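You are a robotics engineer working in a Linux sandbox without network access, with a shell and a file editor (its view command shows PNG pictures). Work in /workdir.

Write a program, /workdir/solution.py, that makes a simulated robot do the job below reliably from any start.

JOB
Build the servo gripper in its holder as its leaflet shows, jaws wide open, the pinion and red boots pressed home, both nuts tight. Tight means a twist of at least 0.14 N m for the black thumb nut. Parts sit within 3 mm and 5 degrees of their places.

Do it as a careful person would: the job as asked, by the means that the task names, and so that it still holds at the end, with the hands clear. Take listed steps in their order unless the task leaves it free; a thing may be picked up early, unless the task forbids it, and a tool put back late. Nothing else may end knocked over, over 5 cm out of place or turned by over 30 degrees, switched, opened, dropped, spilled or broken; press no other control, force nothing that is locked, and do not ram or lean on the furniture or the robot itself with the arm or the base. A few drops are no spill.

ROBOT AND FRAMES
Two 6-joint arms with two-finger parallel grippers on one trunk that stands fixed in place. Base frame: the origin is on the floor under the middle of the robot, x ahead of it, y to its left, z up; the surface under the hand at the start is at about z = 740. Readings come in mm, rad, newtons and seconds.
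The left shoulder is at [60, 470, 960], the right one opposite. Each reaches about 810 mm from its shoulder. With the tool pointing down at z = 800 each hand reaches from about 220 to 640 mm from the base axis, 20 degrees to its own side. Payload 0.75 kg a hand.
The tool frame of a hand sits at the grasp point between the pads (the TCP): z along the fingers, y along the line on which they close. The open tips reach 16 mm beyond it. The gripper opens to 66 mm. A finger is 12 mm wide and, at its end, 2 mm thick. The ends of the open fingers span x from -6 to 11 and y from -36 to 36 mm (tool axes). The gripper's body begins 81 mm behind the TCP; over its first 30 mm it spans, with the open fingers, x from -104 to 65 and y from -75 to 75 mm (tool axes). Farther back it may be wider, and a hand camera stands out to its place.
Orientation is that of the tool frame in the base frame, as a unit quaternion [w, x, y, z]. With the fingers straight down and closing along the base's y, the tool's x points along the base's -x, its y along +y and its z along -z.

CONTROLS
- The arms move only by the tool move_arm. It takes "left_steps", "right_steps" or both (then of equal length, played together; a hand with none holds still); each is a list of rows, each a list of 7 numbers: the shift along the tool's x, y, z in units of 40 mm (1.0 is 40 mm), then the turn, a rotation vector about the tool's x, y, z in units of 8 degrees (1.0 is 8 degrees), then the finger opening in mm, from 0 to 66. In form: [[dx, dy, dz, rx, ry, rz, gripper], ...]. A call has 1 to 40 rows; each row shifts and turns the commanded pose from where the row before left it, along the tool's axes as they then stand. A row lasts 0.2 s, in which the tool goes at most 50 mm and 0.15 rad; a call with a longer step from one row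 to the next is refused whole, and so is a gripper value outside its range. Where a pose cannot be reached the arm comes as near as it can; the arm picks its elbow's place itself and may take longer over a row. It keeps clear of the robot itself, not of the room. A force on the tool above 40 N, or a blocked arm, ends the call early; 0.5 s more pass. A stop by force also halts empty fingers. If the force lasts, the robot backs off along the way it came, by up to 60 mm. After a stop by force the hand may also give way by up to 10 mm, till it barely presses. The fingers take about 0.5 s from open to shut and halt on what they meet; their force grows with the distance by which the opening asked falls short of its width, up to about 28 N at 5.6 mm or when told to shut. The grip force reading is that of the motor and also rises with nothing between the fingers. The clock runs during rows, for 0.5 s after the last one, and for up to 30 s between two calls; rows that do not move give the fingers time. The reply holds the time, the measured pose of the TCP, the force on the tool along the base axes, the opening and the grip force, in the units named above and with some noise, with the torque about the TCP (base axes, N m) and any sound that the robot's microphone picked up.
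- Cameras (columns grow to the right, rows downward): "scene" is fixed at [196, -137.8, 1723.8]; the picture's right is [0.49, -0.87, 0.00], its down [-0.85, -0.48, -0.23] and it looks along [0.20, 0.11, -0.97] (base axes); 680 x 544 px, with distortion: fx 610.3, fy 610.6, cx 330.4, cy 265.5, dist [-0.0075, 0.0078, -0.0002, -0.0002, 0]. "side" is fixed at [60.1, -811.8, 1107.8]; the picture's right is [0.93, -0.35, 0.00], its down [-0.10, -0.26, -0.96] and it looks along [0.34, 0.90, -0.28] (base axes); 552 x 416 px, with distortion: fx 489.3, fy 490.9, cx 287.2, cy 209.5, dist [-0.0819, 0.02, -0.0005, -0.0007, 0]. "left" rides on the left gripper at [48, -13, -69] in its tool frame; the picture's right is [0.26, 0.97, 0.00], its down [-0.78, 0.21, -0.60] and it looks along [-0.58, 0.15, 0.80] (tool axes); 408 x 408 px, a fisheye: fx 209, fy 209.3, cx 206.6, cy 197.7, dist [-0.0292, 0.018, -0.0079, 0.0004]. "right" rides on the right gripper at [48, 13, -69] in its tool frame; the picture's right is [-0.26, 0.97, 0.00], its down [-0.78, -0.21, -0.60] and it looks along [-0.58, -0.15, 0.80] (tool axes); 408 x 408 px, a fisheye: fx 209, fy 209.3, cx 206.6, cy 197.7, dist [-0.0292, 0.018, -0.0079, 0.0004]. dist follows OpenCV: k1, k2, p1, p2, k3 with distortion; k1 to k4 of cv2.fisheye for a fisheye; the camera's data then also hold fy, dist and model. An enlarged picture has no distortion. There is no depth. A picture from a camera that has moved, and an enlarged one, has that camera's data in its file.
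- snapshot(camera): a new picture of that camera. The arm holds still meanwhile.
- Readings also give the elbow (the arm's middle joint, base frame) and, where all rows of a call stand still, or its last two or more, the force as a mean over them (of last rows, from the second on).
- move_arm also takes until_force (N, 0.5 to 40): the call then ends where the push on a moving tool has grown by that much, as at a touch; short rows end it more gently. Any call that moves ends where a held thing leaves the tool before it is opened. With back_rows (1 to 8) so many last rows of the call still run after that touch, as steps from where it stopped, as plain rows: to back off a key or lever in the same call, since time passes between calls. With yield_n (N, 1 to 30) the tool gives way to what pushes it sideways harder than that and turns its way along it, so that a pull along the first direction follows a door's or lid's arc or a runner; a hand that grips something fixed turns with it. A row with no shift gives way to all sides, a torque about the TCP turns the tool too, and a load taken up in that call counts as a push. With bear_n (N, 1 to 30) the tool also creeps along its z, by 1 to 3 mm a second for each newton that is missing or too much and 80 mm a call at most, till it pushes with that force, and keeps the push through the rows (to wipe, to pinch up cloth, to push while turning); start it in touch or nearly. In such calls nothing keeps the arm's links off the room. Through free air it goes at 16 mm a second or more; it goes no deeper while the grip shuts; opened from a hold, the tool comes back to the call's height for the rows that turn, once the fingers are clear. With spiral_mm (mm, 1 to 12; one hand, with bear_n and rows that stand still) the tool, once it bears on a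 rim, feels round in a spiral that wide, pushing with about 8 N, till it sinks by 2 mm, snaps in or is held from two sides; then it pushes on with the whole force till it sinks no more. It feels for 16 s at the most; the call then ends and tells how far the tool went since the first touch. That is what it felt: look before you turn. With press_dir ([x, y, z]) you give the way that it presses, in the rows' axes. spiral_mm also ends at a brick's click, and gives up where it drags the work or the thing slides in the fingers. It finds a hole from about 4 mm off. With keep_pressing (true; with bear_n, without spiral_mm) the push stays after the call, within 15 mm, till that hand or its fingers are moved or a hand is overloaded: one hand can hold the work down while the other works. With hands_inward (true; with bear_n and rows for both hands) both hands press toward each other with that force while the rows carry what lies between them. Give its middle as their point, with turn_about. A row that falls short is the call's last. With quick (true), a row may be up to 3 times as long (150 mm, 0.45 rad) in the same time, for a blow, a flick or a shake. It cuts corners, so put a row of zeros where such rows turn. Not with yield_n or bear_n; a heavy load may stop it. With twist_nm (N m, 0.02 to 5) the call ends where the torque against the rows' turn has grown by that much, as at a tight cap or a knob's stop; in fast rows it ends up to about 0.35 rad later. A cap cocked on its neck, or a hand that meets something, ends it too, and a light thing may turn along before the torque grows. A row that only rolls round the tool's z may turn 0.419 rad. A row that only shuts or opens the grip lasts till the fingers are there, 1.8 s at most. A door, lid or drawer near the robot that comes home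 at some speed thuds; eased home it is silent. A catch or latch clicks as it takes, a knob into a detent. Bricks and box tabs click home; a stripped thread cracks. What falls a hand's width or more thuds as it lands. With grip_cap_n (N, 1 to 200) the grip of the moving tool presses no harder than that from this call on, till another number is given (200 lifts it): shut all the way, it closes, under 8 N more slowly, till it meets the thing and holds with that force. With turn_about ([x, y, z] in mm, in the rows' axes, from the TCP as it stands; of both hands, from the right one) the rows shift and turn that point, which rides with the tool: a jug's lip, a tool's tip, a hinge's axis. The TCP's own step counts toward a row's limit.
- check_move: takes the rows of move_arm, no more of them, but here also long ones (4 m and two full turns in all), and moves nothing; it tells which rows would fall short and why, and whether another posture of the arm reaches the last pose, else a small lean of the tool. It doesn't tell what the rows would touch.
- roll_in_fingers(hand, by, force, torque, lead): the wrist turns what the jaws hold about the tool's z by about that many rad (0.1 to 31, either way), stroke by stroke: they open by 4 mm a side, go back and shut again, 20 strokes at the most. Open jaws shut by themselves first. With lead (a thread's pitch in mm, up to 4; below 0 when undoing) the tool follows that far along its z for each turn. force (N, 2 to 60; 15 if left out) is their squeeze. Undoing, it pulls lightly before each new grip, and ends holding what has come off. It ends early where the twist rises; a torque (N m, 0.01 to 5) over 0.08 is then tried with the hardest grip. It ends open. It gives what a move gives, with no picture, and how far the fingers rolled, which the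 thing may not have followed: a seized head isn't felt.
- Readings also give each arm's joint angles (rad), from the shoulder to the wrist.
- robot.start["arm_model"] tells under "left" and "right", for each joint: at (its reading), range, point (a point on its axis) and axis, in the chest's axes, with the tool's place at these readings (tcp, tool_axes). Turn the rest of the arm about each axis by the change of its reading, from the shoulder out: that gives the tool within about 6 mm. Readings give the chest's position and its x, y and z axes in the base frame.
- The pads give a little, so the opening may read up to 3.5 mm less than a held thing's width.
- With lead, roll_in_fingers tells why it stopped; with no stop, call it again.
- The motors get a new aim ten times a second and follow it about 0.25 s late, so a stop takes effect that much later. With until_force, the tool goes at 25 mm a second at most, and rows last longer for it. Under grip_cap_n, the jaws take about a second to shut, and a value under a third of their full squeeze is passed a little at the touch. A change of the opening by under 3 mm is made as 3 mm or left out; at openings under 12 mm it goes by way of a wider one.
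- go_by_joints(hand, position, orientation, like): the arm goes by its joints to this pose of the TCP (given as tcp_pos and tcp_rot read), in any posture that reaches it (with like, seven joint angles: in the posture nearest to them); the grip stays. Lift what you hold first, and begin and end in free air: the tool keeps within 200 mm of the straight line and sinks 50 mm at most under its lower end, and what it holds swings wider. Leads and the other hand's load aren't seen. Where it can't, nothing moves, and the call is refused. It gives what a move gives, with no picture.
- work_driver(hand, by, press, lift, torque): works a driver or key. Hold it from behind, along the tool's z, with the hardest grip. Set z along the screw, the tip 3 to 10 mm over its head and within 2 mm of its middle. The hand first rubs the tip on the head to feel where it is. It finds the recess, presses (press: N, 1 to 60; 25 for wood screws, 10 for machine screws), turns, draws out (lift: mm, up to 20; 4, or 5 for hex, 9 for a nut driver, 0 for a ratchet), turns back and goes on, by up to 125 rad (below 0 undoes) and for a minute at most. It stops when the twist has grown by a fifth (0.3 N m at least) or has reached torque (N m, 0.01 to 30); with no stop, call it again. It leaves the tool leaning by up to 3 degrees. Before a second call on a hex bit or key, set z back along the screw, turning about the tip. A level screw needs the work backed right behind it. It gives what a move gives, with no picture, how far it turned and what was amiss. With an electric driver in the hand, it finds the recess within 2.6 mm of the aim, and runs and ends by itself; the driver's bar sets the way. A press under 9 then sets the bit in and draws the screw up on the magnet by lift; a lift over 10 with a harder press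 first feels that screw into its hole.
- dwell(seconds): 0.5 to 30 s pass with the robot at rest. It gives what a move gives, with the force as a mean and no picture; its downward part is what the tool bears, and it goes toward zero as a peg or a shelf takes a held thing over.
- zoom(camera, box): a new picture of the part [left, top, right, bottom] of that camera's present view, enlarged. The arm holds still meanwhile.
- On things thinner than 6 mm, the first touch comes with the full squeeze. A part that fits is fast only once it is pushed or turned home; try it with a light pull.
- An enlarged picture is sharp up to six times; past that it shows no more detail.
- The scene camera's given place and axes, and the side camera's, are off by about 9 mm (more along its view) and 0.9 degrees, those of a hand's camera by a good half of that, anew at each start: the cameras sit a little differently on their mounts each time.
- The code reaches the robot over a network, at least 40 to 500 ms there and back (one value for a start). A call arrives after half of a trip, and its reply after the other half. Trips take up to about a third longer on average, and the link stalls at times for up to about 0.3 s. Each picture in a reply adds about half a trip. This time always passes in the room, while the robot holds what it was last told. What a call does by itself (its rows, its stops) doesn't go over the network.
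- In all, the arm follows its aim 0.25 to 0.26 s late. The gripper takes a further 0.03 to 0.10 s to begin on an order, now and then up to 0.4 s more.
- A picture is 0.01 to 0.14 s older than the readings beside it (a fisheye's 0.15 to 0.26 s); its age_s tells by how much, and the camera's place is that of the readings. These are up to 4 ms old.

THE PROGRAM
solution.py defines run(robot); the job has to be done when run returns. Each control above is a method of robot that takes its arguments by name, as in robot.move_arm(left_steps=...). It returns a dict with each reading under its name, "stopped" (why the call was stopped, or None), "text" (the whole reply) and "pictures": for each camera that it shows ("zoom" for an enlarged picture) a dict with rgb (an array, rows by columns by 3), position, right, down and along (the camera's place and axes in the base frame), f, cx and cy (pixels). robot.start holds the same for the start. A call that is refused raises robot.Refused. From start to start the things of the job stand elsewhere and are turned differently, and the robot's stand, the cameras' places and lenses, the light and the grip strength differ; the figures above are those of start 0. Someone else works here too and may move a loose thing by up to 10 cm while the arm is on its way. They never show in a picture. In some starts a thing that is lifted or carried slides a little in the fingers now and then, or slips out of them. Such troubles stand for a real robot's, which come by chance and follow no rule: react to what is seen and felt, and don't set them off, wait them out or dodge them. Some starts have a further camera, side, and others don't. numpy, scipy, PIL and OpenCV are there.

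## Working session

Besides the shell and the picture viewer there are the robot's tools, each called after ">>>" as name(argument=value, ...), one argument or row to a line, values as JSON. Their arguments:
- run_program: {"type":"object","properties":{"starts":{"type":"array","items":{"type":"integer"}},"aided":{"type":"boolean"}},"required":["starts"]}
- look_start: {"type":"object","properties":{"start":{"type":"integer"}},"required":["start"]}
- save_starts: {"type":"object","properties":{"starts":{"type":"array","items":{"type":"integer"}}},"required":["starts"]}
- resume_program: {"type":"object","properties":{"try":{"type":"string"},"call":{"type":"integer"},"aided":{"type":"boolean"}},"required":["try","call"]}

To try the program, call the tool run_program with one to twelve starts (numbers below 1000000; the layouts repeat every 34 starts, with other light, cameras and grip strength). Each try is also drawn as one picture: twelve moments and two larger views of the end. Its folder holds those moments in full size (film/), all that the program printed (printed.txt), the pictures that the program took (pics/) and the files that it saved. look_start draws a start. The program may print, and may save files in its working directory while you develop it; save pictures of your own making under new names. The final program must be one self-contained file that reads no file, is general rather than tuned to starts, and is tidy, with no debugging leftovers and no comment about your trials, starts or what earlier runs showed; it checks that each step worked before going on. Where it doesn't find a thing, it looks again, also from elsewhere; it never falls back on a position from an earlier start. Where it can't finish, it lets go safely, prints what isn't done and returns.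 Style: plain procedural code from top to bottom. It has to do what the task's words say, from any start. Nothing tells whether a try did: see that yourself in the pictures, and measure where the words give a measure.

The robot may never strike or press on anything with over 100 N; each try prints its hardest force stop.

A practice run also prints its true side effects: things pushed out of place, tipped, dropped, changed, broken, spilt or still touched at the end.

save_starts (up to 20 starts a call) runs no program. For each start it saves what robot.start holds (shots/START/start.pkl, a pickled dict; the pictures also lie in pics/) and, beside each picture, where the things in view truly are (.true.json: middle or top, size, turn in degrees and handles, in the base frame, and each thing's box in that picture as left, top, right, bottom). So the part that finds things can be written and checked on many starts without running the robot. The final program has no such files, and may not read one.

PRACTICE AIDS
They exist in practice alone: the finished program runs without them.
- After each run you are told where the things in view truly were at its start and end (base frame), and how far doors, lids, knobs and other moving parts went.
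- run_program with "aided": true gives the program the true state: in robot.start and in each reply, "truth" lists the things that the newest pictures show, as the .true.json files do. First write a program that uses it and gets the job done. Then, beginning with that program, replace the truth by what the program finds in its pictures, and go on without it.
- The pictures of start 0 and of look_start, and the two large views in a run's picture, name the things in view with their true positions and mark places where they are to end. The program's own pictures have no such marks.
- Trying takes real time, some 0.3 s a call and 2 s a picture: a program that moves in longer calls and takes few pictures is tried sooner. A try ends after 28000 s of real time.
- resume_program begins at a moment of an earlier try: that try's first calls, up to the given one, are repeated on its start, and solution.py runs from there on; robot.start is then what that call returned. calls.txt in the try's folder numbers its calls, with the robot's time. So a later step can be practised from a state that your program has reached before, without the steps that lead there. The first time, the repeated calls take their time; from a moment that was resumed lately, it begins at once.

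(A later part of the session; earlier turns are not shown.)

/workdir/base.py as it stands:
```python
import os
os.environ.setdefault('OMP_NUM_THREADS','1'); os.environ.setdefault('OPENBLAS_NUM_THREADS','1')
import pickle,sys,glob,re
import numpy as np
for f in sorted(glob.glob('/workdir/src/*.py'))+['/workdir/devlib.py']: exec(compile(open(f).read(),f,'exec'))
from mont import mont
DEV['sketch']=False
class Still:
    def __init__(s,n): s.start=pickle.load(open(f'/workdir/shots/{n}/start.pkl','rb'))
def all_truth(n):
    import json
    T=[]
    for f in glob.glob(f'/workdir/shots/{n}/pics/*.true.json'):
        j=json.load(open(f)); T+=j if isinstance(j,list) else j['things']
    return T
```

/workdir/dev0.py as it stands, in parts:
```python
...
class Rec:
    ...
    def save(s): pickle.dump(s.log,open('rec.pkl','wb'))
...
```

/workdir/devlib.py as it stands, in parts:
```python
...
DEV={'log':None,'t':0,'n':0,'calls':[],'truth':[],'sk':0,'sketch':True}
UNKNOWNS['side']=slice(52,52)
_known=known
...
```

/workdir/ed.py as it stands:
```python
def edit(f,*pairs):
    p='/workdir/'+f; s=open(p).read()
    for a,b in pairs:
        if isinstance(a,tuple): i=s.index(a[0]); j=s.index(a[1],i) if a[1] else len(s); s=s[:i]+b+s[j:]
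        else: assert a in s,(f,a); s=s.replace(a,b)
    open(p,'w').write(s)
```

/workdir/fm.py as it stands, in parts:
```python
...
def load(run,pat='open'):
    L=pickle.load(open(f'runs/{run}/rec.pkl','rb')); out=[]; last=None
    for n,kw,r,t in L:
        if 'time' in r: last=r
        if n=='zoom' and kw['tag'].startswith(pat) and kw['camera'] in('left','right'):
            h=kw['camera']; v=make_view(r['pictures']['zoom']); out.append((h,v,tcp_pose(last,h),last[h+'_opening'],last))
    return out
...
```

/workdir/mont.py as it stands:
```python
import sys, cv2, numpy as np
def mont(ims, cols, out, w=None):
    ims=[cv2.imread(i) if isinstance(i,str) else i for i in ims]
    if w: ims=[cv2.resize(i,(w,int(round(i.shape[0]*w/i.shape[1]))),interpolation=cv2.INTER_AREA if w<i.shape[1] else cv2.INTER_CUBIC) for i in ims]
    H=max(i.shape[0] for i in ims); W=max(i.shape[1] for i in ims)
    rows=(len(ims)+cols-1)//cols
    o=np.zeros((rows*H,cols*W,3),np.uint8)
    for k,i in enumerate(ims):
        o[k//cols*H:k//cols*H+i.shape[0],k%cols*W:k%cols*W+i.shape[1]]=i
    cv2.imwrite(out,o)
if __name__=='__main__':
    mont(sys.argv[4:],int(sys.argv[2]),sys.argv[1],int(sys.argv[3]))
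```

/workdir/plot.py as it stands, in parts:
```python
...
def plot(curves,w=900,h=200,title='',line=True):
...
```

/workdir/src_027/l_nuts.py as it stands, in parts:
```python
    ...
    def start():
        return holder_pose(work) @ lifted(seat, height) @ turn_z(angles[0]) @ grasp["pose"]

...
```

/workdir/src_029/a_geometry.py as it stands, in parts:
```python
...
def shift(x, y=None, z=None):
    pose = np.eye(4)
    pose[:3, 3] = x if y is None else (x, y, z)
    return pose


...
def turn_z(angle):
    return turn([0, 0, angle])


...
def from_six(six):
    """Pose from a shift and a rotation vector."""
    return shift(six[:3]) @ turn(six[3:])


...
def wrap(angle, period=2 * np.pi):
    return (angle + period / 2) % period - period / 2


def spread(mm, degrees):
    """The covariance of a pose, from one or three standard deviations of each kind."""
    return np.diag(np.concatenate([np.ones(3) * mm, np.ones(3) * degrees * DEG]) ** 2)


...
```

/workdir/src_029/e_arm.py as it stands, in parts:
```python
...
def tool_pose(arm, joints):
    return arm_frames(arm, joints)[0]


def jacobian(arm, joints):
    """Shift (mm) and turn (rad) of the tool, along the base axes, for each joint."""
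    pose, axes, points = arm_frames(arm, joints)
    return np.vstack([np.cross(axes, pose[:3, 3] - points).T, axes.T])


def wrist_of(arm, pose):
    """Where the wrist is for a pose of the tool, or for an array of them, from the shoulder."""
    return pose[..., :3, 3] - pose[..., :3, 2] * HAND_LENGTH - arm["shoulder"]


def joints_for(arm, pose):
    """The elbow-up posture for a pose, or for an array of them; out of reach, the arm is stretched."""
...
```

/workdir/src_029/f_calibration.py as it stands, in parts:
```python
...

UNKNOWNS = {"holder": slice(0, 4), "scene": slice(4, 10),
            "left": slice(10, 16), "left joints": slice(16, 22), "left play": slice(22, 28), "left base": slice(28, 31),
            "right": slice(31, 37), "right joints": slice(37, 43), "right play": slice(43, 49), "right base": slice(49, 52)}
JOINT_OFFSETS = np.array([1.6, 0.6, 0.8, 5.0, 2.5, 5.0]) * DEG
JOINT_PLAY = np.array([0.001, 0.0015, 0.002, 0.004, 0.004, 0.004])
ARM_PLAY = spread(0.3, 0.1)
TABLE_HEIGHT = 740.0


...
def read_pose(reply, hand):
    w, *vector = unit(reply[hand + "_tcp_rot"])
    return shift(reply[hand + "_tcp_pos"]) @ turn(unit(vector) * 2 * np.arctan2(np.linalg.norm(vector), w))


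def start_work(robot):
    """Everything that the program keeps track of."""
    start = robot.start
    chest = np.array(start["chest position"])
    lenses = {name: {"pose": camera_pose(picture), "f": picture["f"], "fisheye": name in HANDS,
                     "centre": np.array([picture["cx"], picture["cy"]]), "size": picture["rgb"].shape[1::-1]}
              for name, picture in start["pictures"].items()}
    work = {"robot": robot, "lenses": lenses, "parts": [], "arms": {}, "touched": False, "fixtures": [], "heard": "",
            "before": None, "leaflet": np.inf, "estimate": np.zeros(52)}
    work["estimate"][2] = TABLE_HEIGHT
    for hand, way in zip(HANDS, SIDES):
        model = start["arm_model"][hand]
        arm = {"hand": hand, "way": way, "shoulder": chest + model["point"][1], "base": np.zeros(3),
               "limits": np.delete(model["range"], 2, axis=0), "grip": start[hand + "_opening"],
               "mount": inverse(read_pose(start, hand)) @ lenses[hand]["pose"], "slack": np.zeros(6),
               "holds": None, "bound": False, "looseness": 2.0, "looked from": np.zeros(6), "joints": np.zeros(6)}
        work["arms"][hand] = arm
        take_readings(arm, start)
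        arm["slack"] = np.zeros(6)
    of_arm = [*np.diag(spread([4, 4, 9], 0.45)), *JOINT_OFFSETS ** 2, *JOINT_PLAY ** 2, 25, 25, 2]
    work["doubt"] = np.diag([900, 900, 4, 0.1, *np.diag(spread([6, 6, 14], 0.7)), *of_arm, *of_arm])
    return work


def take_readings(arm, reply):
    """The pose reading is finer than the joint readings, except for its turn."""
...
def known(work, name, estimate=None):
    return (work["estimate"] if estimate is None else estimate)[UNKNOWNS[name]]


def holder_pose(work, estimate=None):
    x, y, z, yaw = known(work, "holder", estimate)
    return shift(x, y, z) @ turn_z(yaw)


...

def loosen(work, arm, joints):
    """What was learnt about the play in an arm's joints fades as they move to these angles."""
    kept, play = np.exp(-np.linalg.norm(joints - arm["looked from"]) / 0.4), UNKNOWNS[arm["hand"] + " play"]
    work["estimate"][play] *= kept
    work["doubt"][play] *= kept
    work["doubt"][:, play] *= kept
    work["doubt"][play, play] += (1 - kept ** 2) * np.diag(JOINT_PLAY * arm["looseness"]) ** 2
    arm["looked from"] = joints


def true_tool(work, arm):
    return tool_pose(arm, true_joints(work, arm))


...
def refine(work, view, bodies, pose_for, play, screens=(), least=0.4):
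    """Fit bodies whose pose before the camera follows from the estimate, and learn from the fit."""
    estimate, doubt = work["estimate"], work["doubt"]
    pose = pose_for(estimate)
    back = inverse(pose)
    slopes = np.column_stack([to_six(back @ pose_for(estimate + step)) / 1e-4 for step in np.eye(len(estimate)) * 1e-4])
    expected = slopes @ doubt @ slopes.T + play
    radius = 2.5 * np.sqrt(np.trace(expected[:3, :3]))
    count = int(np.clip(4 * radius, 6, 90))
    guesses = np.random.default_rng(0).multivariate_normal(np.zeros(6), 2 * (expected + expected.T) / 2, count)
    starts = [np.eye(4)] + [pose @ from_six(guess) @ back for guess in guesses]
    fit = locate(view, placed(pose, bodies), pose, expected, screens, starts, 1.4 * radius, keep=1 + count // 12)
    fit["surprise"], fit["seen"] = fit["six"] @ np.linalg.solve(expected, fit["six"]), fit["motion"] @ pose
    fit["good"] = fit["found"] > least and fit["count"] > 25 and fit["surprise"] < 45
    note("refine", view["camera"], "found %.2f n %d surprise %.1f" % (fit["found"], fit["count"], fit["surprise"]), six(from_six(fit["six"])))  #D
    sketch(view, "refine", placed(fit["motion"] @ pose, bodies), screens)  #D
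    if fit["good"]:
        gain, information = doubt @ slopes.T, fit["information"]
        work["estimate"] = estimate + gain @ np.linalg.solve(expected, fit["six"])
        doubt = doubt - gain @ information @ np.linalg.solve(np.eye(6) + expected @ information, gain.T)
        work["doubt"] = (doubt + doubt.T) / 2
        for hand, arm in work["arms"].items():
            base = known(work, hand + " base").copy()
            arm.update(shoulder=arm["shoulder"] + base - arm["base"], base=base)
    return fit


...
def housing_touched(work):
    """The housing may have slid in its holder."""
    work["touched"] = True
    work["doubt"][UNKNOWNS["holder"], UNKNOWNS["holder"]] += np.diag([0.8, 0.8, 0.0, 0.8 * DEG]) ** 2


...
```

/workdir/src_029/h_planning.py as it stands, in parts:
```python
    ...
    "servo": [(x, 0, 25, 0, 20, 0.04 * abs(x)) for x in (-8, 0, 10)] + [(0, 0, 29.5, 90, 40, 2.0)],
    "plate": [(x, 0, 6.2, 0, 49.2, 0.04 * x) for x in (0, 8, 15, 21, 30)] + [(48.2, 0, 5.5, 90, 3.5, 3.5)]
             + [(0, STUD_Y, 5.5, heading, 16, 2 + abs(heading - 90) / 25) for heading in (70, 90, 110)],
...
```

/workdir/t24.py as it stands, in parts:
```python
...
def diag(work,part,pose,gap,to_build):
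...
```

```bash
cd /workdir && grep -n -E "tighten|STEP|start thread|built nut|^[0-9]+ [0-9]+ [23]\.[058] " runs/029_start19/log.txt | cut -c1-210 | sed -n 6,70p
```

```text
413:433 546 STEP cover [([585.0, -5.0, 802.0], 90.0, 0, [798.0, 806.0])] [([585.0, -5.0, 778.0], -90.0, 0, [744.0, 813.0])]
451:469 592 start thread [0. -5.] [([619.0, -4.0, 820.0], -169.0, 1, [812.0, 828.0]), ([378.0, 163.0, 748.0], 36.0, 0, [740.0, 756.0])]
455:477 599 built nut right found 0.40 n 107 [-1.3 0.3 6.9 -0.5 0.9 0. ]
456:477 599 3.5 []
457:477 599 2.8 []
458:477 599 2.0 [(20.0, 'r', np.float64(40.0), 2), (12.5, 'r', np.float64(42.5), 2), (12.5, 'r', np.float64(40.0), 2), (12.5, 'l', np.float64(42.5), 2), (12.5, 'l', np.float64(40.0), 2), (10.0, 'r', np.float64(
460:479 603 tighten right at [2. 0. 14.] z [0.64 0. -0.77] x [-0.77 0. -0.64] [0. -20.] 6.0
495:537 667 built nut right found 0.49 n 106 [-0.8 -0.1 7.3 -0.4 0.5 0. ]
496:538 667 3.5 []
497:538 667 2.8 []
498:538 667 2.0 [(22.5, 'r', np.float64(40.0), 2), (12.5, 'r', np.float64(42.5), 2), (12.5, 'r', np.float64(40.0), 2), (12.5, 'l', np.float64(42.5), 2), (12.5, 'l', np.float64(40.0), 2), (10.0, 'r', np.float64(
500:540 671 tighten right at [2. 0. 14.] z [0.64 0. -0.77] x [-0.77 0. -0.64] [-357.5 -380. ] 7.3252087074919245
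537:596 729 built nut right found 0.51 n 106 [1. -0.7 7.6 -0.1 0.2 0. ]
538:597 729 3.5 []
539:597 729 2.8 []
540:597 729 2.0 [(22.5, 'r', np.float64(40.0), 2), (15.0, 'r', np.float64(40.0), 2), (15.0, 'l', np.float64(40.0), 2), (12.5, 'r', np.float64(42.5), 2), (12.5, 'l', np.float64(42.5), 2), (10.0, 'r', np.float64(
542:599 733 tighten right at [2. 0. 14.] z [0.64 0. -0.77] x [-0.77 0. -0.64] [-357.5 -380. ] 7.592222046301686
561:626 760 built nut right found 0.53 n 106 [-1.3 0.6 6.4 -0. 0.8 0. ]
562:627 760 3.5 []
563:627 760 2.8 []
564:627 760 2.0 [(22.5, 'r', np.float64(40.0), 2), (12.5, 'r', np.float64(42.5), 2), (12.5, 'r', np.float64(40.0), 2), (12.5, 'l', np.float64(42.5), 2), (12.5, 'l', np.float64(40.0), 2), (10.0, 'r', np.float64(
566:629 764 tighten right at [2. 0. 14.] z [0.64 0. -0.77] x [-0.77 0. -0.64] [-357.5 -380. ] 6.36804407264529
580:649 786 built nut right found 0.51 n 106 [-0.7 -0.3 6.3 0.3 0.3 -0. ]
581:650 786 3.5 []
582:650 786 2.8 []
583:650 786 2.0 [(22.5, 'r', np.float64(40.0), 2), (15.0, 'r', np.float64(40.0), 2), (15.0, 'l', np.float64(40.0), 2), (12.5, 'r', np.float64(42.5), 2), (12.5, 'l', np.float64(42.5), 2), (10.0, 'r', np.float64(
585:652 790 tighten right at [2. 0. 14.] z [0.64 0. -0.77] x [-0.77 0. -0.64] [-357.5 -380. ] 6.339011575465705
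621:710 852 built nut right found 0.52 n 106 [-0.6 -0.4 6.3 0.3 0.3 -0. ]
622:711 852 3.5 []
623:711 852 2.8 []
624:711 852 2.0 [(22.5, 'r', np.float64(40.0), 2), (17.5, 'l', np.float64(40.0), 2), (12.5, 'r', np.float64(42.5), 2), (12.5, 'r', np.float64(40.0), 2), (12.5, 'l', np.float64(42.5), 2), (10.0, 'r', np.float64(
626:713 856 tighten right at [2. 0. 14.] z [0.64 0. -0.77] x [-0.77 0. -0.64] [-357.5 -380. ] 6.25431269179677
647:744 890 built nut right found 0.51 n 107 [-1.8 0.1 5.7 0.2 0.4 -0. ]
648:745 890 3.5 []
649:745 890 2.8 []
650:745 890 2.0 [(22.5, 'r', np.float64(40.0), 2), (12.5, 'r', np.float64(42.5), 2), (12.5, 'r', np.float64(40.0), 2), (12.5, 'l', np.float64(42.5), 2), (12.5, 'l', np.float64(40.0), 2), (10.0, 'r', np.float64(
652:747 894 tighten right at [2. 0. 14.] z [0.64 0. -0.77] x [-0.77 0. -0.64] [-357.5 -380. ] 5.6945931985489295
731:886 1050 built nut right found 0.52 n 106 [-1. -0. 3.7 0.1 0.5 0. ]
732:887 1050 3.5 []
733:887 1050 2.8 []
734:887 1050 2.0 [(22.5, 'r', np.float64(40.0), 2), (17.5, 'l', np.float64(40.0), 2), (12.5, 'r', np.float64(42.5), 2), (12.5, 'r', np.float64(40.0), 2), (12.5, 'l', np.float64(42.5), 2), (10.0, 'r', np.float64
736:889 1054 tighten right at [2. 0. 14.] z [0.64 0. -0.77] x [-0.77 0. -0.64] [-357.5 -380. ] 3.6574177602098246
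857:1085 1273 built nut right found 0.49 n 106 [-1.3 0.1 1.9 -0. 0.7 0. ]
858:1086 1273 3.5 []
859:1086 1273 2.8 []
860:1086 1273 2.0 [(22.5, 'r', np.float64(40.0), 2), (12.5, 'r', np.float64(42.5), 2), (12.5, 'r', np.float64(40.0), 2), (12.5, 'l', np.float64(42.5), 2), (12.5, 'l', np.float64(40.0), 2), (10.0, 'r', np.float6
862:1088 1277 tighten right at [2. 0. 14.] z [0.64 0. -0.77] x [-0.77 0. -0.64] [-357.5 -380. ] 1.8555984758663584
883:1123 1316 built nut right found 0.43 n 108 [-1.9 0.4 1. 0. 0.7 0. ]
884:1124 1316 3.5 []
885:1124 1316 2.8 []
886:1124 1316 2.0 [(22.5, 'r', np.float64(40.0), 2), (12.5, 'r', np.float64(42.5), 2), (12.5, 'r', np.float64(40.0), 2), (12.5, 'l', np.float64(42.5), 2), (10.0, 'r', np.float64(42.5), 2), (10.0, 'r', np.float6
888:1126 1320 tighten right at [2. 0. 14.] z [0.64 0. -0.77] x [-0.77 0. -0.64] [-357.5 -380. ] 1.0481775285080488
902:1145 1339 built nut right found 0.46 n 106 [-1.1 0.2 1.6 -0.3 0.6 0. ]
903:1146 1339 3.5 []
904:1146 1339 2.8 []
905:1146 1339 2.0 [(22.5, 'r', np.float64(40.0), 2), (12.5, 'r', np.float64(42.5), 2), (12.5, 'l', np.float64(42.5), 2), (12.5, 'l', np.float64(40.0), 2), (10.0, 'r', np.float64(42.5), 2), (10.0, 'r', np.float6
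907:1148 1344 tighten right at [2. 0. 14.] z [0.64 0. -0.77] x [-0.77 0. -0.64] [-357.5 -380. ] 1.6083084243596346
976:1259 1462 built nut right found 0.46 n 106 [-0.9 0.2 1.3 -0. 0.9 0. ]
977:1260 1462 STEP nut [([618.0, -5.0, 814.0], 117.0, 0, [806.0, 822.0]), ([378.0, 163.0, 748.0], 36.0, 0, [740.0, 756.0])] [([585.0, -5.0, 778.0], -91.0, 0, [744.0, 813.0])]
1015:1298 1508 start thread [0. -65.] [([618.0, -5.0, 814.0], 128.0, 0, [806.0, 822.0]), ([552.0, -6.0, 820.0], 2.0, 0, [812.0, 828.0])]
1019:1306 1516 built nut left found 0.42 n 107 [-1.3 0.8 7. 0.5 0.6 0. ]
1020:1306 1516 3.5 [(67.5, 'r', np.float64(32.5), 2), (65.0, 'r', np.float64(40.0), 2), (65.0, 'r', np.float64(40.0), 0), (65.0, 'r', np.float64(35.0), 2), (62.5, 'r', np.float64(37.5), 2), (62.5, 'r', np.float
1023:1309 1528 tighten right at [0. 0. 11.] z [0.5 0. -0.87] x [-0.87 0. -0.5 ] [-272.5 -332.5] 6.0
1144:1511 1822 built nut right found 0.40 n 104 [-1.2 -0.7 0.9 0.2 0.5 0. ]
1145:1512 1822 STEP nut [([618.0, -5.0, 814.0], 152.0, 0, [806.0, 822.0]), ([552.0, -5.0, 814.0], -26.0, 0, [806.0, 822.0])] [([585.0, -5.0, 778.0], -91.0, 0, [744.0, 813.0])]
```

```bash
cd /workdir && sed -n '460,496p;542,562p;566,581p' runs/029_start19/log.txt | cut -c1-170; python3 - <<'E'
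from base import *
for n in range(20):
    try:
        T=all_truth(n); print(n,[t['centre'][:2] for t in T if t['name']=='gripper housing'][0],end='; ')
    except Exception as e: print(n,'-',end='; ')
E
```

```text
479 603 tighten right at [2. 0. 14.] z [0.64 0. -0.77] x [-0.77 0. -0.64] [0. -20.] 6.0
480 605 sink 12 [-2.3 -1. -2.8] [1. 2. 3.]
481 606 sink 4 [1.3 1.7 5.9] [-18. -13. 1.]
482 607 sink 0 [0.2 0.8 4.4] [-6. -5. 1.]
483 608 settle [-0.7 -1.4 -3.1] [24. 16. -4.]
484 608 settle [0.8 -0.2 1.5] [-19. -13. 1.]
486 611  piece 0.02 idle -9.00 walked 1.2 20.3 [-19. -17. 3.] [166.0, 36.0] [812.0, 740.0]
488 613 back [-1.1 0.6 0.4] [-15. -10. 1.] [166.0, 36.0]
490 616  piece 0.06 idle -9.00 walked 1.0 20.5 [-0. 0. 3.] [146.0, 36.0] [812.0, 740.0]
492 618 back [0.7 1.3 3. ] [-19. -13. 1.] [146.0, 36.0]
493 619 settle [-1.4 -0.3 -1.4] [15. 11. -5.]
495 621  piece 0.08 idle -9.00 walked 0.8 20.1 [-7. -7. 1.] [126.0, 36.0] [812.0, 740.0]
497 624 back [0.8 -1.9 -2.6] [-20. -14. 1.] [126.0, 36.0]
498 624 settle [-0.6 -0.7 -0.9] [3. 2. 3.]
500 627  piece 0.04 idle -9.00 walked 0.1 20.3 [-15. -14. 1.] [107.0, 36.0] [812.0, 740.0]
503 630 back [0.1 5.4 9.4] [-19. -14. 2.] [108.0, 36.0]
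504 631 settle [-1.4 0.1 -0.3] [12. 8. -4.]
506 634  piece -0.01 idle -9.00 walked 0.5 20.3 [-16. -15. 0.] [88.0, 36.0] [813.0, 740.0]
508 636 back [1.4 -0.3 -2.6] [-20. -13. 1.] [88.0, 36.0]
509 637 settle [-1.4 -0.8 -1.1] [-19. -15. 1.]
511 639  piece 0.07 idle -9.00 walked 0.6 20.3 [-3. -3. -0.] [68.0, 36.0] [812.0, 740.0]
513 642 back [1.3 1.7 3.3] [-2. -2. 2.] [68.0, 36.0]
514 642 settle [-1.3 -0.6 -3. ] [-5. -3. -3.]
515 643 settle [-0.7 0.5 1. ] [-15. -10. 2.]
517 646  piece 0.06 idle -9.00 walked 1.1 20.3 [-13. -13. 2.] [46.0, 36.0] [811.0, 740.0]
519 648 back [-0.8 0.5 0.6] [-19. -14. 2.] [46.0, 36.0]
521 650  piece 0.02 idle -9.00 walked 1.1 20.3 [-16. -15. 2.] [26.0, 36.0] [811.0, 740.0]
523 653 back [1.6 -0.5 0.3] [-20. -14. 2.] [26.0, 36.0]
525 655  piece 0.04 idle -9.00 walked 0.3 20.5 [-18. -15. 2.] [6.0, 36.0] [811.0, 740.0]
527 657 back [0.9 0.3 -1.7] [-20. -14. 1.] [6.0, 36.0]
528 658 settle [-0.1 -2.7 2.4] [11. 7. 1.]
529 659 settle [0.9 2.2 6.2] [7. 5. -7.]
530 660 settle [-4.6 -2.4 -20.2] [-14. -9. -1.]
533 664 opened [-0.3 0.1 -1.3] [-3. -2. 2.]
536 667 refine right found 0.61 n 185 surprise 2.2 [0.3 -1.3 0.2 -0.1 -0. -0.3]
537 667 built nut right found 0.49 n 106 [-0.8 -0.1 7.3 -0.4 0.5 0. ]
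538 667 3.5 []
599 733 tighten right at [2. 0. 14.] z [0.64 0. -0.77] x [-0.77 0. -0.64] [-357.5 -380. ] 7.592222046301686
600 735 sink 12 [-0.6 -0.7 -1.7] [5. 4. 3.]
601 736 sink 4 [0.3 -0.1 2.1] [-2. -2. 2.]
602 737 sink 0 [-1.3 0.4 -1.8] [-4. -4. 3.]
603 738 settle [0.7 -0.2 3.6] [-15. -11. 2.]
604 739 settle [-1.2 -0.3 -2.4] [-4. -3. -5.]
605 739 settle [1.6 1.8 5.8] [-20. -12. 2.]
607 742  piece -0.01 idle -9.00 walked 2.9 20.3 [-17. -15. 2.] [178.0, 36.0] [811.0, 740.0]
609 744 back [-1.7 -0.2 -1.6] [-18. -13. 1.] [178.0, 36.0]
610 745 settle [0.5 0.2 4.1] [15. 11. -0.]
611 746 settle [-0.3 -1. -3.7] [22. 14. -5.]
612 747 settle [-0.3 0.8 -0.5] [-20. -13. 1.]
614 750  piece 0.07 idle -9.00 walked 0.6 19.9 [-14. -13. 1.] [156.0, 36.0] [811.0, 740.0]
616 752 back [0.3 0.7 -1.9] [-20. -13. 2.] [156.0, 36.0]
617 753 settle [-0.8 -1.2 -1.8] [-10. -7. 3.]
618 753 settle [-0.8 0.9 2.1] [0. 0. 0.]
619 754 settle [0. -1.1 -4.3] [-4. -4. -4.]
622 758 opened [-0.7 -0.4 1.4] [12. 7. 1.]
625 760 refine right found 0.62 n 196 surprise 0.5 [0. 0.1 0.3 -0.1 0. 0. ]
626 760 built nut right found 0.53 n 106 [-1.3 0.6 6.4 -0. 0.8 0. ]
627 760 3.5 []
629 764 tighten right at [2. 0. 14.] z [0.64 0. -0.77] x [-0.77 0. -0.64] [-357.5 -380. ] 6.36804407264529
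630 766 sink 12 [-1.3 -0.9 -4.5] [-7. -5. 3.]
631 767 sink 4 [0.3 -0.8 2.1] [-0. -1. 2.]
632 768 sink 0 [0.1 -0.4 2.4] [5. 4. 2.]
633 769 settle [-2.1 0.3 -12. ] [-4. -2. -0.]
634 770 settle [1.1 1.7 14.8] [-10. -6. 3.]
635 772 settle [-0.1 -2.1 -2.4] [20. 14. -4.]
637 774  piece 0.03 idle -9.00 walked 0.1 20.1 [-4. -5. 4.] [133.0, 36.0] [811.0, 740.0]
639 777 back [3. 1.3 1.9] [-19. -14. 2.] [133.0, 36.0]
640 778 settle [-3. -1.3 -3.9] [7. 5. 2.]
641 779 settle [3.2 1.5 6.7] [-13. -10. 1.]
642 780 settle [-2.8 -1.9 -8.6] [-7. -4. -4.]
645 784 opened [-0.6 1. 0.3] [2. 1. -2.]
648 786 refine right found 0.62 n 175 surprise 0.9 [0.6 -0.7 0.1 -0. -0.1 -0.1]
649 786 built nut right found 0.51 n 106 [-0.7 -0.3 6.3 0.3 0.3 -0. ]
650 786 3.5 []
0 [485.0, -55.0]; 1 -; 2 [485.0, -5.0]; 3 [535.0, 95.0]; 4 [535.0, -5.0]; 5 [485.0, 145.0]; 6 [485.0, -5.0]; 7 [535.0, -55.0]; 8 [485.0, 45.0]; 9 -; 10 [485.0, 45.0]; 11 [485.0, 45.0]; 12 -; 13 [485.0, -55.0]; 14 [485.0, 95.0]; 15 [485.0, -55.0]; 16 -; 17 [485.0, 45.0]; 18 [535.0, -55.0]; 19 [585.0, -5.0]; 
```

```bash
cd /workdir && cat > t55.py <<'E'
from base import *
import sys
run,a,b,hand=sys.argv[1],int(sys.argv[2]),int(sys.argv[3]),sys.argv[4]
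C=pickle.load(open(f'runs/{run}/rec.pkl','rb'))
class R: pass
r=R(); r.start=pickle.load(open('shots/0/start.pkl','rb'))
s=C[0][2]; s=dict(s,pictures=r.start['pictures']); r.start=s
work=start_work(r); arm=work['arms'][hand]
import glob
st=sorted(glob.glob(f'runs/{run}/state_*.pkl'))[0]; w=pickle.load(open(st,'rb')); arm=w['arms'][hand]
cmd=read_pose(s,hand); cmd[:3,3]+=arm['base']
np.set_printoptions(precision=4)
for n,(name,kw,rep) in enumerate(C):
    if name=='move_arm' and hand+'_steps' in kw:
        for row in kw[hand+'_steps']: cmd=cmd@from_six(np.array(row[:6])*ROW_UNITS)
        take_readings(arm,rep)
        qc=joints_for(arm,cmd)
        if rep['stopped'] or 'short' in rep['text'] : print(n,'TEXT',rep['stopped'],[l for l in rep['text'].split('\n') if 'short' in l])
        if a<=n<=b: print(n,len(kw[hand+'_steps']),'q',arm['joints'][:5],'lead',wrap(qc-arm['joints'])[:5],'reach %.1f cmd %.1f'%(np.linalg.norm(wrist_of(arm,tool_pose(arm,arm['joints']))),np.linalg.norm(wrist_of(arm,cmd))),arm['force'].round())
E
python3 t55.py 029_start19 628 645 right
```

```text
628 3 q [0.6277 1.1171 0.5061 0.2914 0.842 ] lead [-0.0005 -0.0159  0.0307  0.0048 -0.0204] reach 598.6 cmd 597.1 [-19. -15.  -0.]
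630 4 q [0.628  1.1416 0.4963 0.3088 0.8306] lead [-0.0008 -0.0143  0.0386  0.0113 -0.0283] reach 599.1 cmd 597.2 [-7. -5.  3.]
631 3 q [0.6281 1.1747 0.4714 0.3116 0.8414] lead [-0.001  -0.0292  0.0623  0.0083 -0.0415] reach 600.2 cmd 597.3 [-0. -1.  2.]
632 1 q [0.6284 1.1759 0.4835 0.3115 0.8272] lead [-0.0012 -0.0217  0.0494 -0.0012 -0.0271] reach 599.7 cmd 597.3 [5. 4. 2.]
633 1 q [0.628  1.1701 0.4475 0.2929 0.8628] lead [-0.0007 -0.0534  0.0855  0.0135 -0.0539] reach 601.1 cmd 597.3 [-4. -2. -0.]
634 3 q [0.6279 1.1977 0.4733 0.3051 0.8329] lead [-0.0008 -0.0262  0.0505  0.0143 -0.0288] reach 600.1 cmd 597.8 [-10.  -6.   3.]
635 3 q [0.6276 1.1979 0.4224 0.312  0.8702] lead [-0.0006 -0.0783  0.1038  0.0114 -0.0555] reach 602.0 cmd 597.7 [20. 14. -4.]
636 2 q [0.6248 1.1944 0.4361 0.3127 0.8598] lead [ 0.0023 -0.0748  0.0901  0.0107 -0.0451] reach 601.5 cmd 597.7 [22. 16.  1.]
637 4 q [ 0.7176  1.0982  0.6377 -0.1355  0.6954] lead [ 0.0018 -0.0104  0.0304 -0.011  -0.0131] reach 591.2 cmd 589.1 [-4. -5.  4.]
638 1 q [ 0.7178  1.0977  0.6366 -0.1374  0.7045] lead [ 0.0016 -0.0099  0.0315 -0.0091 -0.0222] reach 591.3 cmd 589.1 [-11. -11.  -0.]
639 3 q [0.631  1.1238 0.59   0.3191 0.7631] lead [-0.0032 -0.0099  0.0212  0.0043 -0.0186] reach 594.2 cmd 592.9 [-19. -14.   2.]
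640 1 q [0.6309 1.1307 0.5694 0.3144 0.7451] lead [-0.0031 -0.022   0.0423  0.0093 -0.0266] reach 595.4 cmd 592.9 [7. 5. 2.]
641 2 q [0.6309 1.1334 0.585  0.3189 0.7633] lead [-0.0031 -0.0142  0.0264  0.0042 -0.0196] reach 594.5 cmd 592.9 [-13. -10.   1.]
642 2 q [0.6307 1.1303 0.5543 0.3144 0.7621] lead [-0.0029 -0.0525  0.0604  0.0094 -0.0417] reach 596.2 cmd 592.7 [-7. -4. -4.]
643 2 q [0.6307 1.1304 0.5528 0.3125 0.7619] lead [-0.0029 -0.0526  0.0619  0.0113 -0.0415] reach 596.3 cmd 592.7 [21. 15. -3.]
644 2 q [0.6308 1.1312 0.5561 0.3122 0.7599] lead [-0.0012 -0.0362  0.0557  0.0074 -0.0354] reach 596.1 cmd 592.9 [13.  8. -0.]
645 1 q [0.6305 1.1306 0.5572 0.3055 0.7592] lead [-0.001  -0.0356  0.0545  0.0141 -0.0347] reach 596.0 cmd 592.9 [ 2.  1. -2.]
```

```bash
cd /workdir && cat > t56.py <<'E'
from base import *
import sys
rows=[]
for d in sorted(glob.glob('runs/029_start*')):
    C=pickle.load(open(d+'/rec.pkl','rb')); s=C[0][2]
    w=pickle.load(open(sorted(glob.glob(d+'/state_*.pkl'))[0],'rb'))
    for hand in HANDS:
        arm=w['arms'][hand]; prev=None
        for n,(name,kw,rep) in enumerate(C):
            if name=='move_arm' and hand+'_steps' in kw:
                take_readings(arm,rep); q=arm['joints'].copy()
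                lead=-(jacobian(arm,q).T@np.concatenate([arm['force'],arm['torque']*1000]))/STIFFNESS
                if prev is not None and not rep['stopped'] and len(kw[hand+'_steps'])<=3:
                    q0,l0=prev; cmd=tool_pose(arm,q0+l0)
                    for row in kw[hand+'_steps']: cmd=cmd@from_six(np.array(row[:6])*ROW_UNITS)
                    qc=joints_for(arm,cmd)
                    rows.append([np.linalg.norm(wrist_of(arm,tool_pose(arm,q))),*wrap(qc-q0-l0),*wrap(q+lead-qc),*(q-q0),*lead,*l0])
                prev=(q,lead)
R=np.array(rows); np.save('/tmp/R.npy',R); print(R.shape)
np.set_printoptions(precision=4)
for lo,hi in((400,500),(500,540),(540,560),(560,575),(575,585),(585,592),(592,597),(597,606)):
    m=(R[:,0]>lo)&(R[:,0]<=hi)&(np.abs(R[:,1:7]).max(1)<0.08)&(np.abs(R[:,7:13]).max(1)<.1)
    X=R[m][:,[2,3,5]]; Y=R[m][:,[8,9,11]]
    B=np.linalg.lstsq(X,Y,rcond=None)[0]
    print(lo,hi,m.sum(),'sd',Y.std(0),'after',(Y-X@B).std(0),'q3 err by dq2,dq3,dq5',B[:,1],'q2 err',B[:,0],'lead sd',R[m][:,20:22].std(0))
E
python3 t56.py
```

```text
(6109, 31)
400 500 429 sd [0.0057 0.0057 0.0129] after [0.004  0.0056 0.0088] q3 err by dq2,dq3,dq5 [-0.0375  0.0531  0.0185] q2 err [-0.2385  0.1884 -0.131 ] lead sd [0.0075 0.0053]
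500 540 687 sd [0.0059 0.0081 0.0156] after [0.0048 0.0079 0.0133] q3 err by dq2,dq3,dq5 [-0.0523  0.0972  0.0492] q2 err [-0.2272  0.1482 -0.0833] lead sd [0.0076 0.0073]
540 560 943 sd [0.0078 0.0114 0.0208] after [0.0064 0.0112 0.0188] q3 err by dq2,dq3,dq5 [-0.0463  0.1031  0.1115] q2 err [-0.2723  0.3727 -0.058 ] lead sd [0.013  0.0111]
560 575 1165 sd [0.0091 0.0121 0.0266] after [0.0072 0.012  0.0238] q3 err by dq2,dq3,dq5 [-0.1029  0.0096  0.0046] q2 err [-0.3679  0.3276 -0.05  ] lead sd [0.0111 0.0113]
575 585 600 sd [0.0118 0.0157 0.0335] after [0.0089 0.0154 0.0294] q3 err by dq2,dq3,dq5 [-0.1426 -0.2687  0.1085] q2 err [-0.5224  0.1678 -0.1124] lead sd [0.0092 0.0121]
585 592 237 sd [0.0105 0.0162 0.0348] after [0.0091 0.0157 0.0329] q3 err by dq2,dq3,dq5 [-0.0489 -0.0421  0.3114] q2 err [-0.3767  0.1113 -0.077 ] lead sd [0.0096 0.0126]
592 597 707 sd [0.0125 0.0183 0.0354] after [0.009  0.0173 0.0328] q3 err by dq2,dq3,dq5 [ 0.0194 -0.5182  0.3323] q2 err [-0.5829  0.1589 -0.2053] lead sd [0.0078 0.0117]
597 606 783 sd [0.015  0.0249 0.0402] after [0.0106 0.0225 0.0365] q3 err by dq2,dq3,dq5 [ 0.1975 -0.8186  0.1154] q2 err [-0.5862  0.1076 -0.1671] lead sd [0.0085 0.0118]
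```

```bash
cd /workdir && python3 - <<'E'
import numpy as np
R=np.load('/tmp/R.npy'); np.set_printoptions(precision=4,suppress=True,linewidth=200)
import matplotlib; matplotlib.use('Agg'); import matplotlib.pyplot as P
f,ax=P.subplots(2,4,figsize=(16,8))
for a,b,(lo,hi) in zip(ax[0],ax[1],((400,560),(560,585),(585,595),(595,606))):
    m=(R[:,0]>lo)&(R[:,0]<=hi)&(np.abs(R[:,3])<0.004)&(np.abs(R[:,2])<.08)
    a.plot(R[m,2],R[m,15],'.'); a.set_title(f'{lo}-{hi} dq3 actual vs dq2 cmd'); a.set_ylim(-.04,.04); a.set_xlim(-.06,.06); a.grid()
    m=(R[:,0]>lo)&(R[:,0]<=hi)&(np.abs(R[:,2])<0.02)&(np.abs(R[:,3])<.08)
    b.plot(R[m,3],R[m,15],'.'); b.set_title('dq3 actual vs dq3 cmd'); b.set_ylim(-.06,.06); b.set_xlim(-.06,.06); b.grid()
P.tight_layout(); P.savefig('v/a.png',dpi=70)
E
```

```text
Traceback (most recent call last):
  File "<stdin>", line 3, in <module>
ModuleNotFoundError: No module named 'matplotlib'
```

View /workdir/v/a.png

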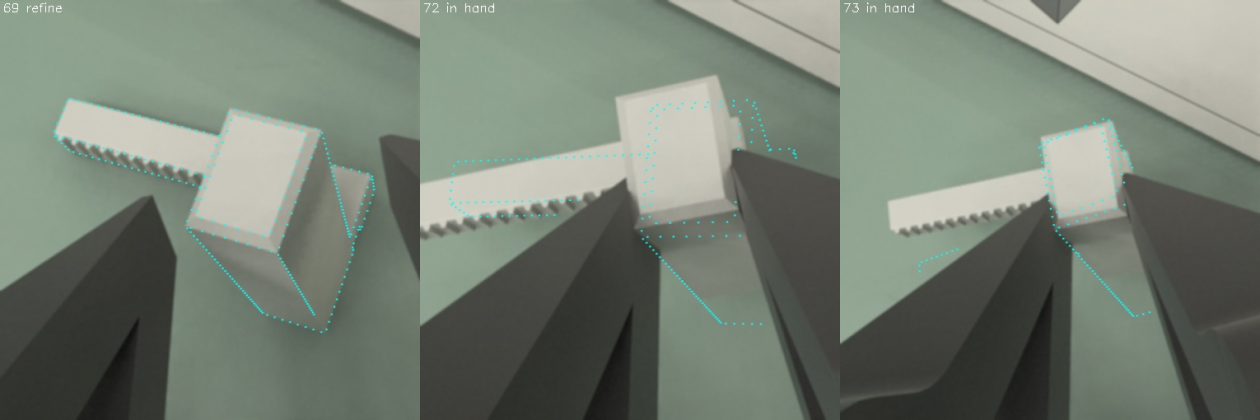

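```bash
cd /workdir && python3 - <<'E'
import numpy as np
R=np.load('/tmp/R.npy'); np.set_printoptions(precision=4,suppress=True,linewidth=200)
for lo,hi in((400,540),(540,570),(570,585),(585,592),(592,597),(597,606)):
    out=[]
    for a,b in((-.06,-.025),(-.025,-.006),(-.006,.006),(.006,.025),(.025,.06)):
        m=(R[:,0]>lo)&(R[:,0]<=hi)&(np.abs(R[:,3])<0.004)&(R[:,2]>a)&(R[:,2]<=b)
        out.append('%3d %.4f+-%.4f'%(m.sum(),R[m,15].mean(),R[m,15].std()) if m.sum() else '-')
    print(lo,hi,' | '.join(out))
print('dq3 actual - cmd by dq3 cmd')
for lo,hi in((400,540),(540,570),(570,585),(585,592),(592,597),(597,606)):
    out=[]
    for a,b in((-.1,-.04),(-.04,-.015),(.015,.04),(.04,.1)):
        m=(R[:,0]>lo)&(R[:,0]<=hi)&(R[:,3]>a)&(R[:,3]<=b)&(np.abs(R[:,2])<.1); e=R[m,15]-R[m,3]
        out.append('%3d %.4f+-%.4f'%(m.sum(),e.mean(),e.std()) if m.sum() else '-')
    print(lo,hi,' | '.join(out))
E
```

```text
400 540  71 -0.0005+-0.0014 |  29 -0.0009+-0.0025 | 402 -0.0001+-0.0019 | 432 0.0002+-0.0022 |  23 0.0001+-0.0027
540 570  96 -0.0008+-0.0038 |  36 -0.0018+-0.0023 | 790 0.0002+-0.0026 | 486 -0.0003+-0.0034 |  15 0.0009+-0.0051
570 585  36 -0.0009+-0.0070 |  18 -0.0010+-0.0053 | 631 -0.0002+-0.0044 | 142 -0.0005+-0.0057 |  13 -0.0000+-0.0033
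585 592   6 0.0006+-0.0067 |   5 -0.0003+-0.0110 | 146 -0.0019+-0.0058 |  30 0.0004+-0.0061 |   3 0.0011+-0.0019
592 597  12 0.0001+-0.0138 |  29 -0.0088+-0.0102 | 546 -0.0045+-0.0084 |  17 -0.0020+-0.0151 |   1 0.0073+-0.0000
597 606   6 -0.0134+-0.0250 |  25 -0.0150+-0.0178 | 501 -0.0073+-0.0119 |  40 -0.0034+-0.0145 |   4 0.0057+-0.0089
dq3 actual - cmd by dq3 cmd
400 540   1 -0.0046+-0.0000 |  29 0.0101+-0.0089 |  11 -0.0035+-0.0053 |   1 -0.0072+-0.0000
540 570  10 0.0234+-0.0222 |  47 0.0194+-0.0115 |  26 -0.0094+-0.0107 |   4 -0.0080+-0.0080
570 585   3 0.0217+-0.0143 |  15 0.0130+-0.0120 |  18 -0.0151+-0.0068 |   4 -0.0036+-0.0129
585 592   2 0.0508+-0.0374 |   3 0.0197+-0.0147 |   8 -0.0006+-0.0217 |  26 0.0181+-0.0131
592 597  91 0.0148+-0.0189 |  10 0.0100+-0.0178 |  59 -0.0207+-0.0178 |  79 -0.0009+-0.0199
597 606  47 0.0049+-0.0213 |  34 0.0128+-0.0287 |  87 -0.0348+-0.0204 |   3 -0.0501+-0.0227
```

```bash
cd /workdir && cat t51.py; ls runs/029_start19/state_*; cat fake.py | head -70
```

```text
from base import *
import time
work=pickle.load(open(f'runs/028_start0/state_673.pkl','rb'))
work['parts']=[p for p in work['parts'] if p['state']=='built']; work['fixtures']=[]; work['leaflet']=np.inf
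for xy in ((485,-55),(485,-5),(485,145),(535,-5),(535,45),(535,95),(585,-55),(585,-5),(585,45),(585,95)):
  work['estimate'][:2]=xy
  for f in (max,min):
    part=f(built(work,'nut'),key=lambda p:(holder_pose(work)@p['seat'])[0,3]); pose=holder_pose(work)@part['seat']
    t=time.time(); r=best_stroke(work,pose); 
    c=hold_costs(work,part,pose,RELEASE_GAP,('build',))
    print('==',xy,f.__name__,None if r is None else (r[0]['hand'],describe(r[1]),(r[2][0]-r[2][-1])/DEG,len(r[2])),'%.1fs'%(time.time()-t),'seat %.1f'%c.min(),(c<99).sum(),flush=True)
runs/029_start19/state_1260.pkl
runs/029_start19/state_136.pkl
runs/029_start19/state_1512.pkl
runs/029_start19/state_1749.pkl
runs/029_start19/state_1839.pkl
runs/029_start19/state_188.pkl
runs/029_start19/state_234.pkl
runs/029_start19/state_284.pkl
runs/029_start19/state_357.pkl
runs/029_start19/state_433.pkl
# dry run against a kinematic stand-in, to catch slips of the pen before a real try
from base import *
import base,sys
class Fake:
    class Refused(Exception): pass
    def __init__(s,n):
        s.start=Still(n).start; s.T=all_truth(n); s.start['truth']=s.T; w=start_work(s); s.arms=w['arms']; s.t=0; s.lens=w['lenses']
        s.q={h:a['joints'].copy() for h,a in s.arms.items()}; s.cmd={h:tool_pose(a,a['joints']) for h,a in s.arms.items()}; s.g={h:66. for h in HANDS}
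    def reply(s):
        r=dict(time=s.t,heard='snap',stopped=None,text='time',truth=s.T,pictures={})
        for h,a in s.arms.items():
            T=tool_pose(a,s.q[h]); v=to_six(T)[3:]; an=np.linalg.norm(v)
            r.update({h+'_tcp_pos':T[:3,3],h+'_tcp_rot':[np.cos(an/2),*(unit(v)*np.sin(an/2))],h+'_joint angles':np.insert(s.q[h],2,0),h+'_opening':s.g[h],h+'_wrist_force':[0,0,0],h+'_torque':[0,0,0],h+'_grasp_force':0})
        return r
    def move_arm(s,**kw):
        for h,a in s.arms.items():
            for row in kw.get(h+'_steps',[]):
                st=np.array(row[:6])*[40,40,40,8*DEG,8*DEG,8*DEG]
                assert np.linalg.norm(st[:3])<=50 and (np.linalg.norm(st[3:])<=.15 or np.linalg.norm(st[3:5])<1e-6),st
                s.cmd[h]=s.cmd[h]@from_six(st); q=joints_for(a,s.cmd[h]); s.t+=.2
                q=s.q[h]+wrap(q-s.q[h]); 
                if np.any(q<a['limits'][:,0]) or np.any(q>a['limits'][:,1]): print('LIMIT',q)
                d=q-s.q[h]; s.q[h]=s.q[h]+np.sign(d)*np.maximum(abs(d)-FRICTION_BAND,0)
                s.g[h]=max(row[6],getattr(s,'width',0))
        s.t+=.7; return s.reply()
    def snapshot(s,**kw): return s.reply()
    dwell=snapshot
    def zoom(s,camera,box):
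        T=tool_pose(s.arms[camera],s.q[camera])@s.arms[camera]['mount'] if camera in HANDS else s.lens[camera]['pose']
        assert box[2]>box[0] and box[3]>box[1]
        return dict(text='',pictures={'zoom':dict(rgb=np.zeros((408,408,3),np.uint8),position=T[:3,3],right=T[:3,0],down=T[:3,1],along=T[:3,2],f=200,cx=204,cy=204)})
if __name__=='__main__':
    import solution
    F=Fake(int(sys.argv[1]))
    base.locate=lambda *a,**k: dict(motion=np.eye(4),six=np.zeros(6),found=1,count=100,information=np.eye(6))
    base.sketch=lambda *a,**k: None
    base.find_holder=lambda w: survey_truth(dict(w,parts=[]),F.T) or True
    import t33
    def sv(w):
        W=t33.setup(int(sys.argv[1])); w['fixtures']=W['fixtures']; w['mat room']=W['mat room']
        for p in w['parts']:
            q=[q for q in W['parts'] if q['kind']==p['kind']][0]; W['parts']=[x for x in W['parts'] if x is not q]
            if p['state']=='loose' and p['pose'] is None: p['pose']=q['pose']
    base.survey=sv
    op=base.pick_up
    def pk(work,arm,part,grasp): F.width=grasp['width']-1; return op(work,arm,part,grasp)
    base.pick_up=pk
    fs=base.feel_stroke
    def f(w,a,p,s,idle=None): r=fs(w,a,p,s,idle); return r[0],idle is not None
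    base.feel_stroke=f
    os.makedirs('/tmp/fake',exist_ok=True); os.chdir('/tmp/fake'); solution.run(F)
```

```bash
cd /workdir && sed -i 's/    import solution$/    import dev_solution as solution/' fake.py && python3 - <<'E'
from ed import edit
edit('src/f_calibration.py',
 (('UNKNOWNS = {','JOINT_OFFSETS'),'''UNKNOWNS = {"holder": slice(0, 4), "scene": slice(4, 10),
            "left": slice(10, 16), "left joints": slice(16, 22), "left play": slice(22, 28), "left base": slice(28, 31),
            "right": slice(31, 37), "right joints": slice(37, 43), "right play": slice(43, 49),
            "right base": slice(49, 52), "housing": slice(52, 55)}
'''),
 ('ARM_PLAY = spread(0.3, 0.1)\n','ARM_PLAY = spread(0.3, 0.1)\nHOUSING_PLAY = np.array([0.8, 0.8, 0.9 * DEG])\n'),
 ('np.zeros(52)','np.zeros(55)'),
 ('*of_arm, *of_arm])','*of_arm, *of_arm, 0, 0, 0])'),
 ('''    x, y, z, yaw = known(work, "holder", estimate)
    return shift(x, y, z) @ turn_z(yaw)
''','''    """The housing's frame: where the holder is, and how the housing has slid in it."""
    x, y, z, yaw = known(work, "holder", estimate) + np.insert(known(work, "housing", estimate), 2, 0)
    return shift(x, y, z) @ turn_z(yaw)
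'''),
 (('def loosen(','def true_tool'),'''def fade(work, name, kept, play):
    """Keep only a share of what was learnt about something that has this much play."""
    which = UNKNOWNS[name]
    work["estimate"][which] *= kept
    work["doubt"][which] *= kept
    work["doubt"][:, which] *= kept
    work["doubt"][which, which] += (1 - kept ** 2) * np.diag(play) ** 2


def loosen(work, arm, joints):
    """What was learnt about the play in an arm's joints fades as they move to these angles."""
    kept = np.exp(-np.linalg.norm(joints - arm["looked from"]) / 0.4)
    fade(work, arm["hand"] + " play", kept, JOINT_PLAY * arm["looseness"])
    arm["looked from"] = joints


'''),
 ('''    work["doubt"][UNKNOWNS["holder"], UNKNOWNS["holder"]] += np.diag([0.8, 0.8, 0.0, 0.8 * DEG]) ** 2
''','''    fade(work, "housing", 0.7, HOUSING_PLAY)
'''),
 ('''fit["count"] > 25 and fit["surprise"] < 45''','''fit["count"] > 25 and fit["surprise"] < (45 if fit["found"] > 0.5 else 14)'''),
)
edit('devlib.py',("UNKNOWNS['side']=slice(52,52)","UNKNOWNS['side']=slice(55,55)"))
edit('src/h_planning.py',('for x in (0, 8, 15, 21, 30)]','for x in (0, 8, 21, 30)]'))
E
grep -h "refine" runs/029_start*/log.txt | awk '{f=$6; s=$10; if (f>0.22 && f<=0.5 && s>=10 && s<45) print}' | cut -c1-110 | head -40
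```

```text
142 220 refine left found 0.42 n 180 surprise 20.7 [-3.1 0.8 -0.1 -0.1 -0.1 2.5]
187 251 refine left found 0.46 n 630 surprise 10.2 [0.5 -1.3 0.8 0. 0. -0.4]
130 235 refine right found 0.49 n 481 surprise 14.2 [0.9 0.2 -2.3 -0.1 -0.2 0. ]
```

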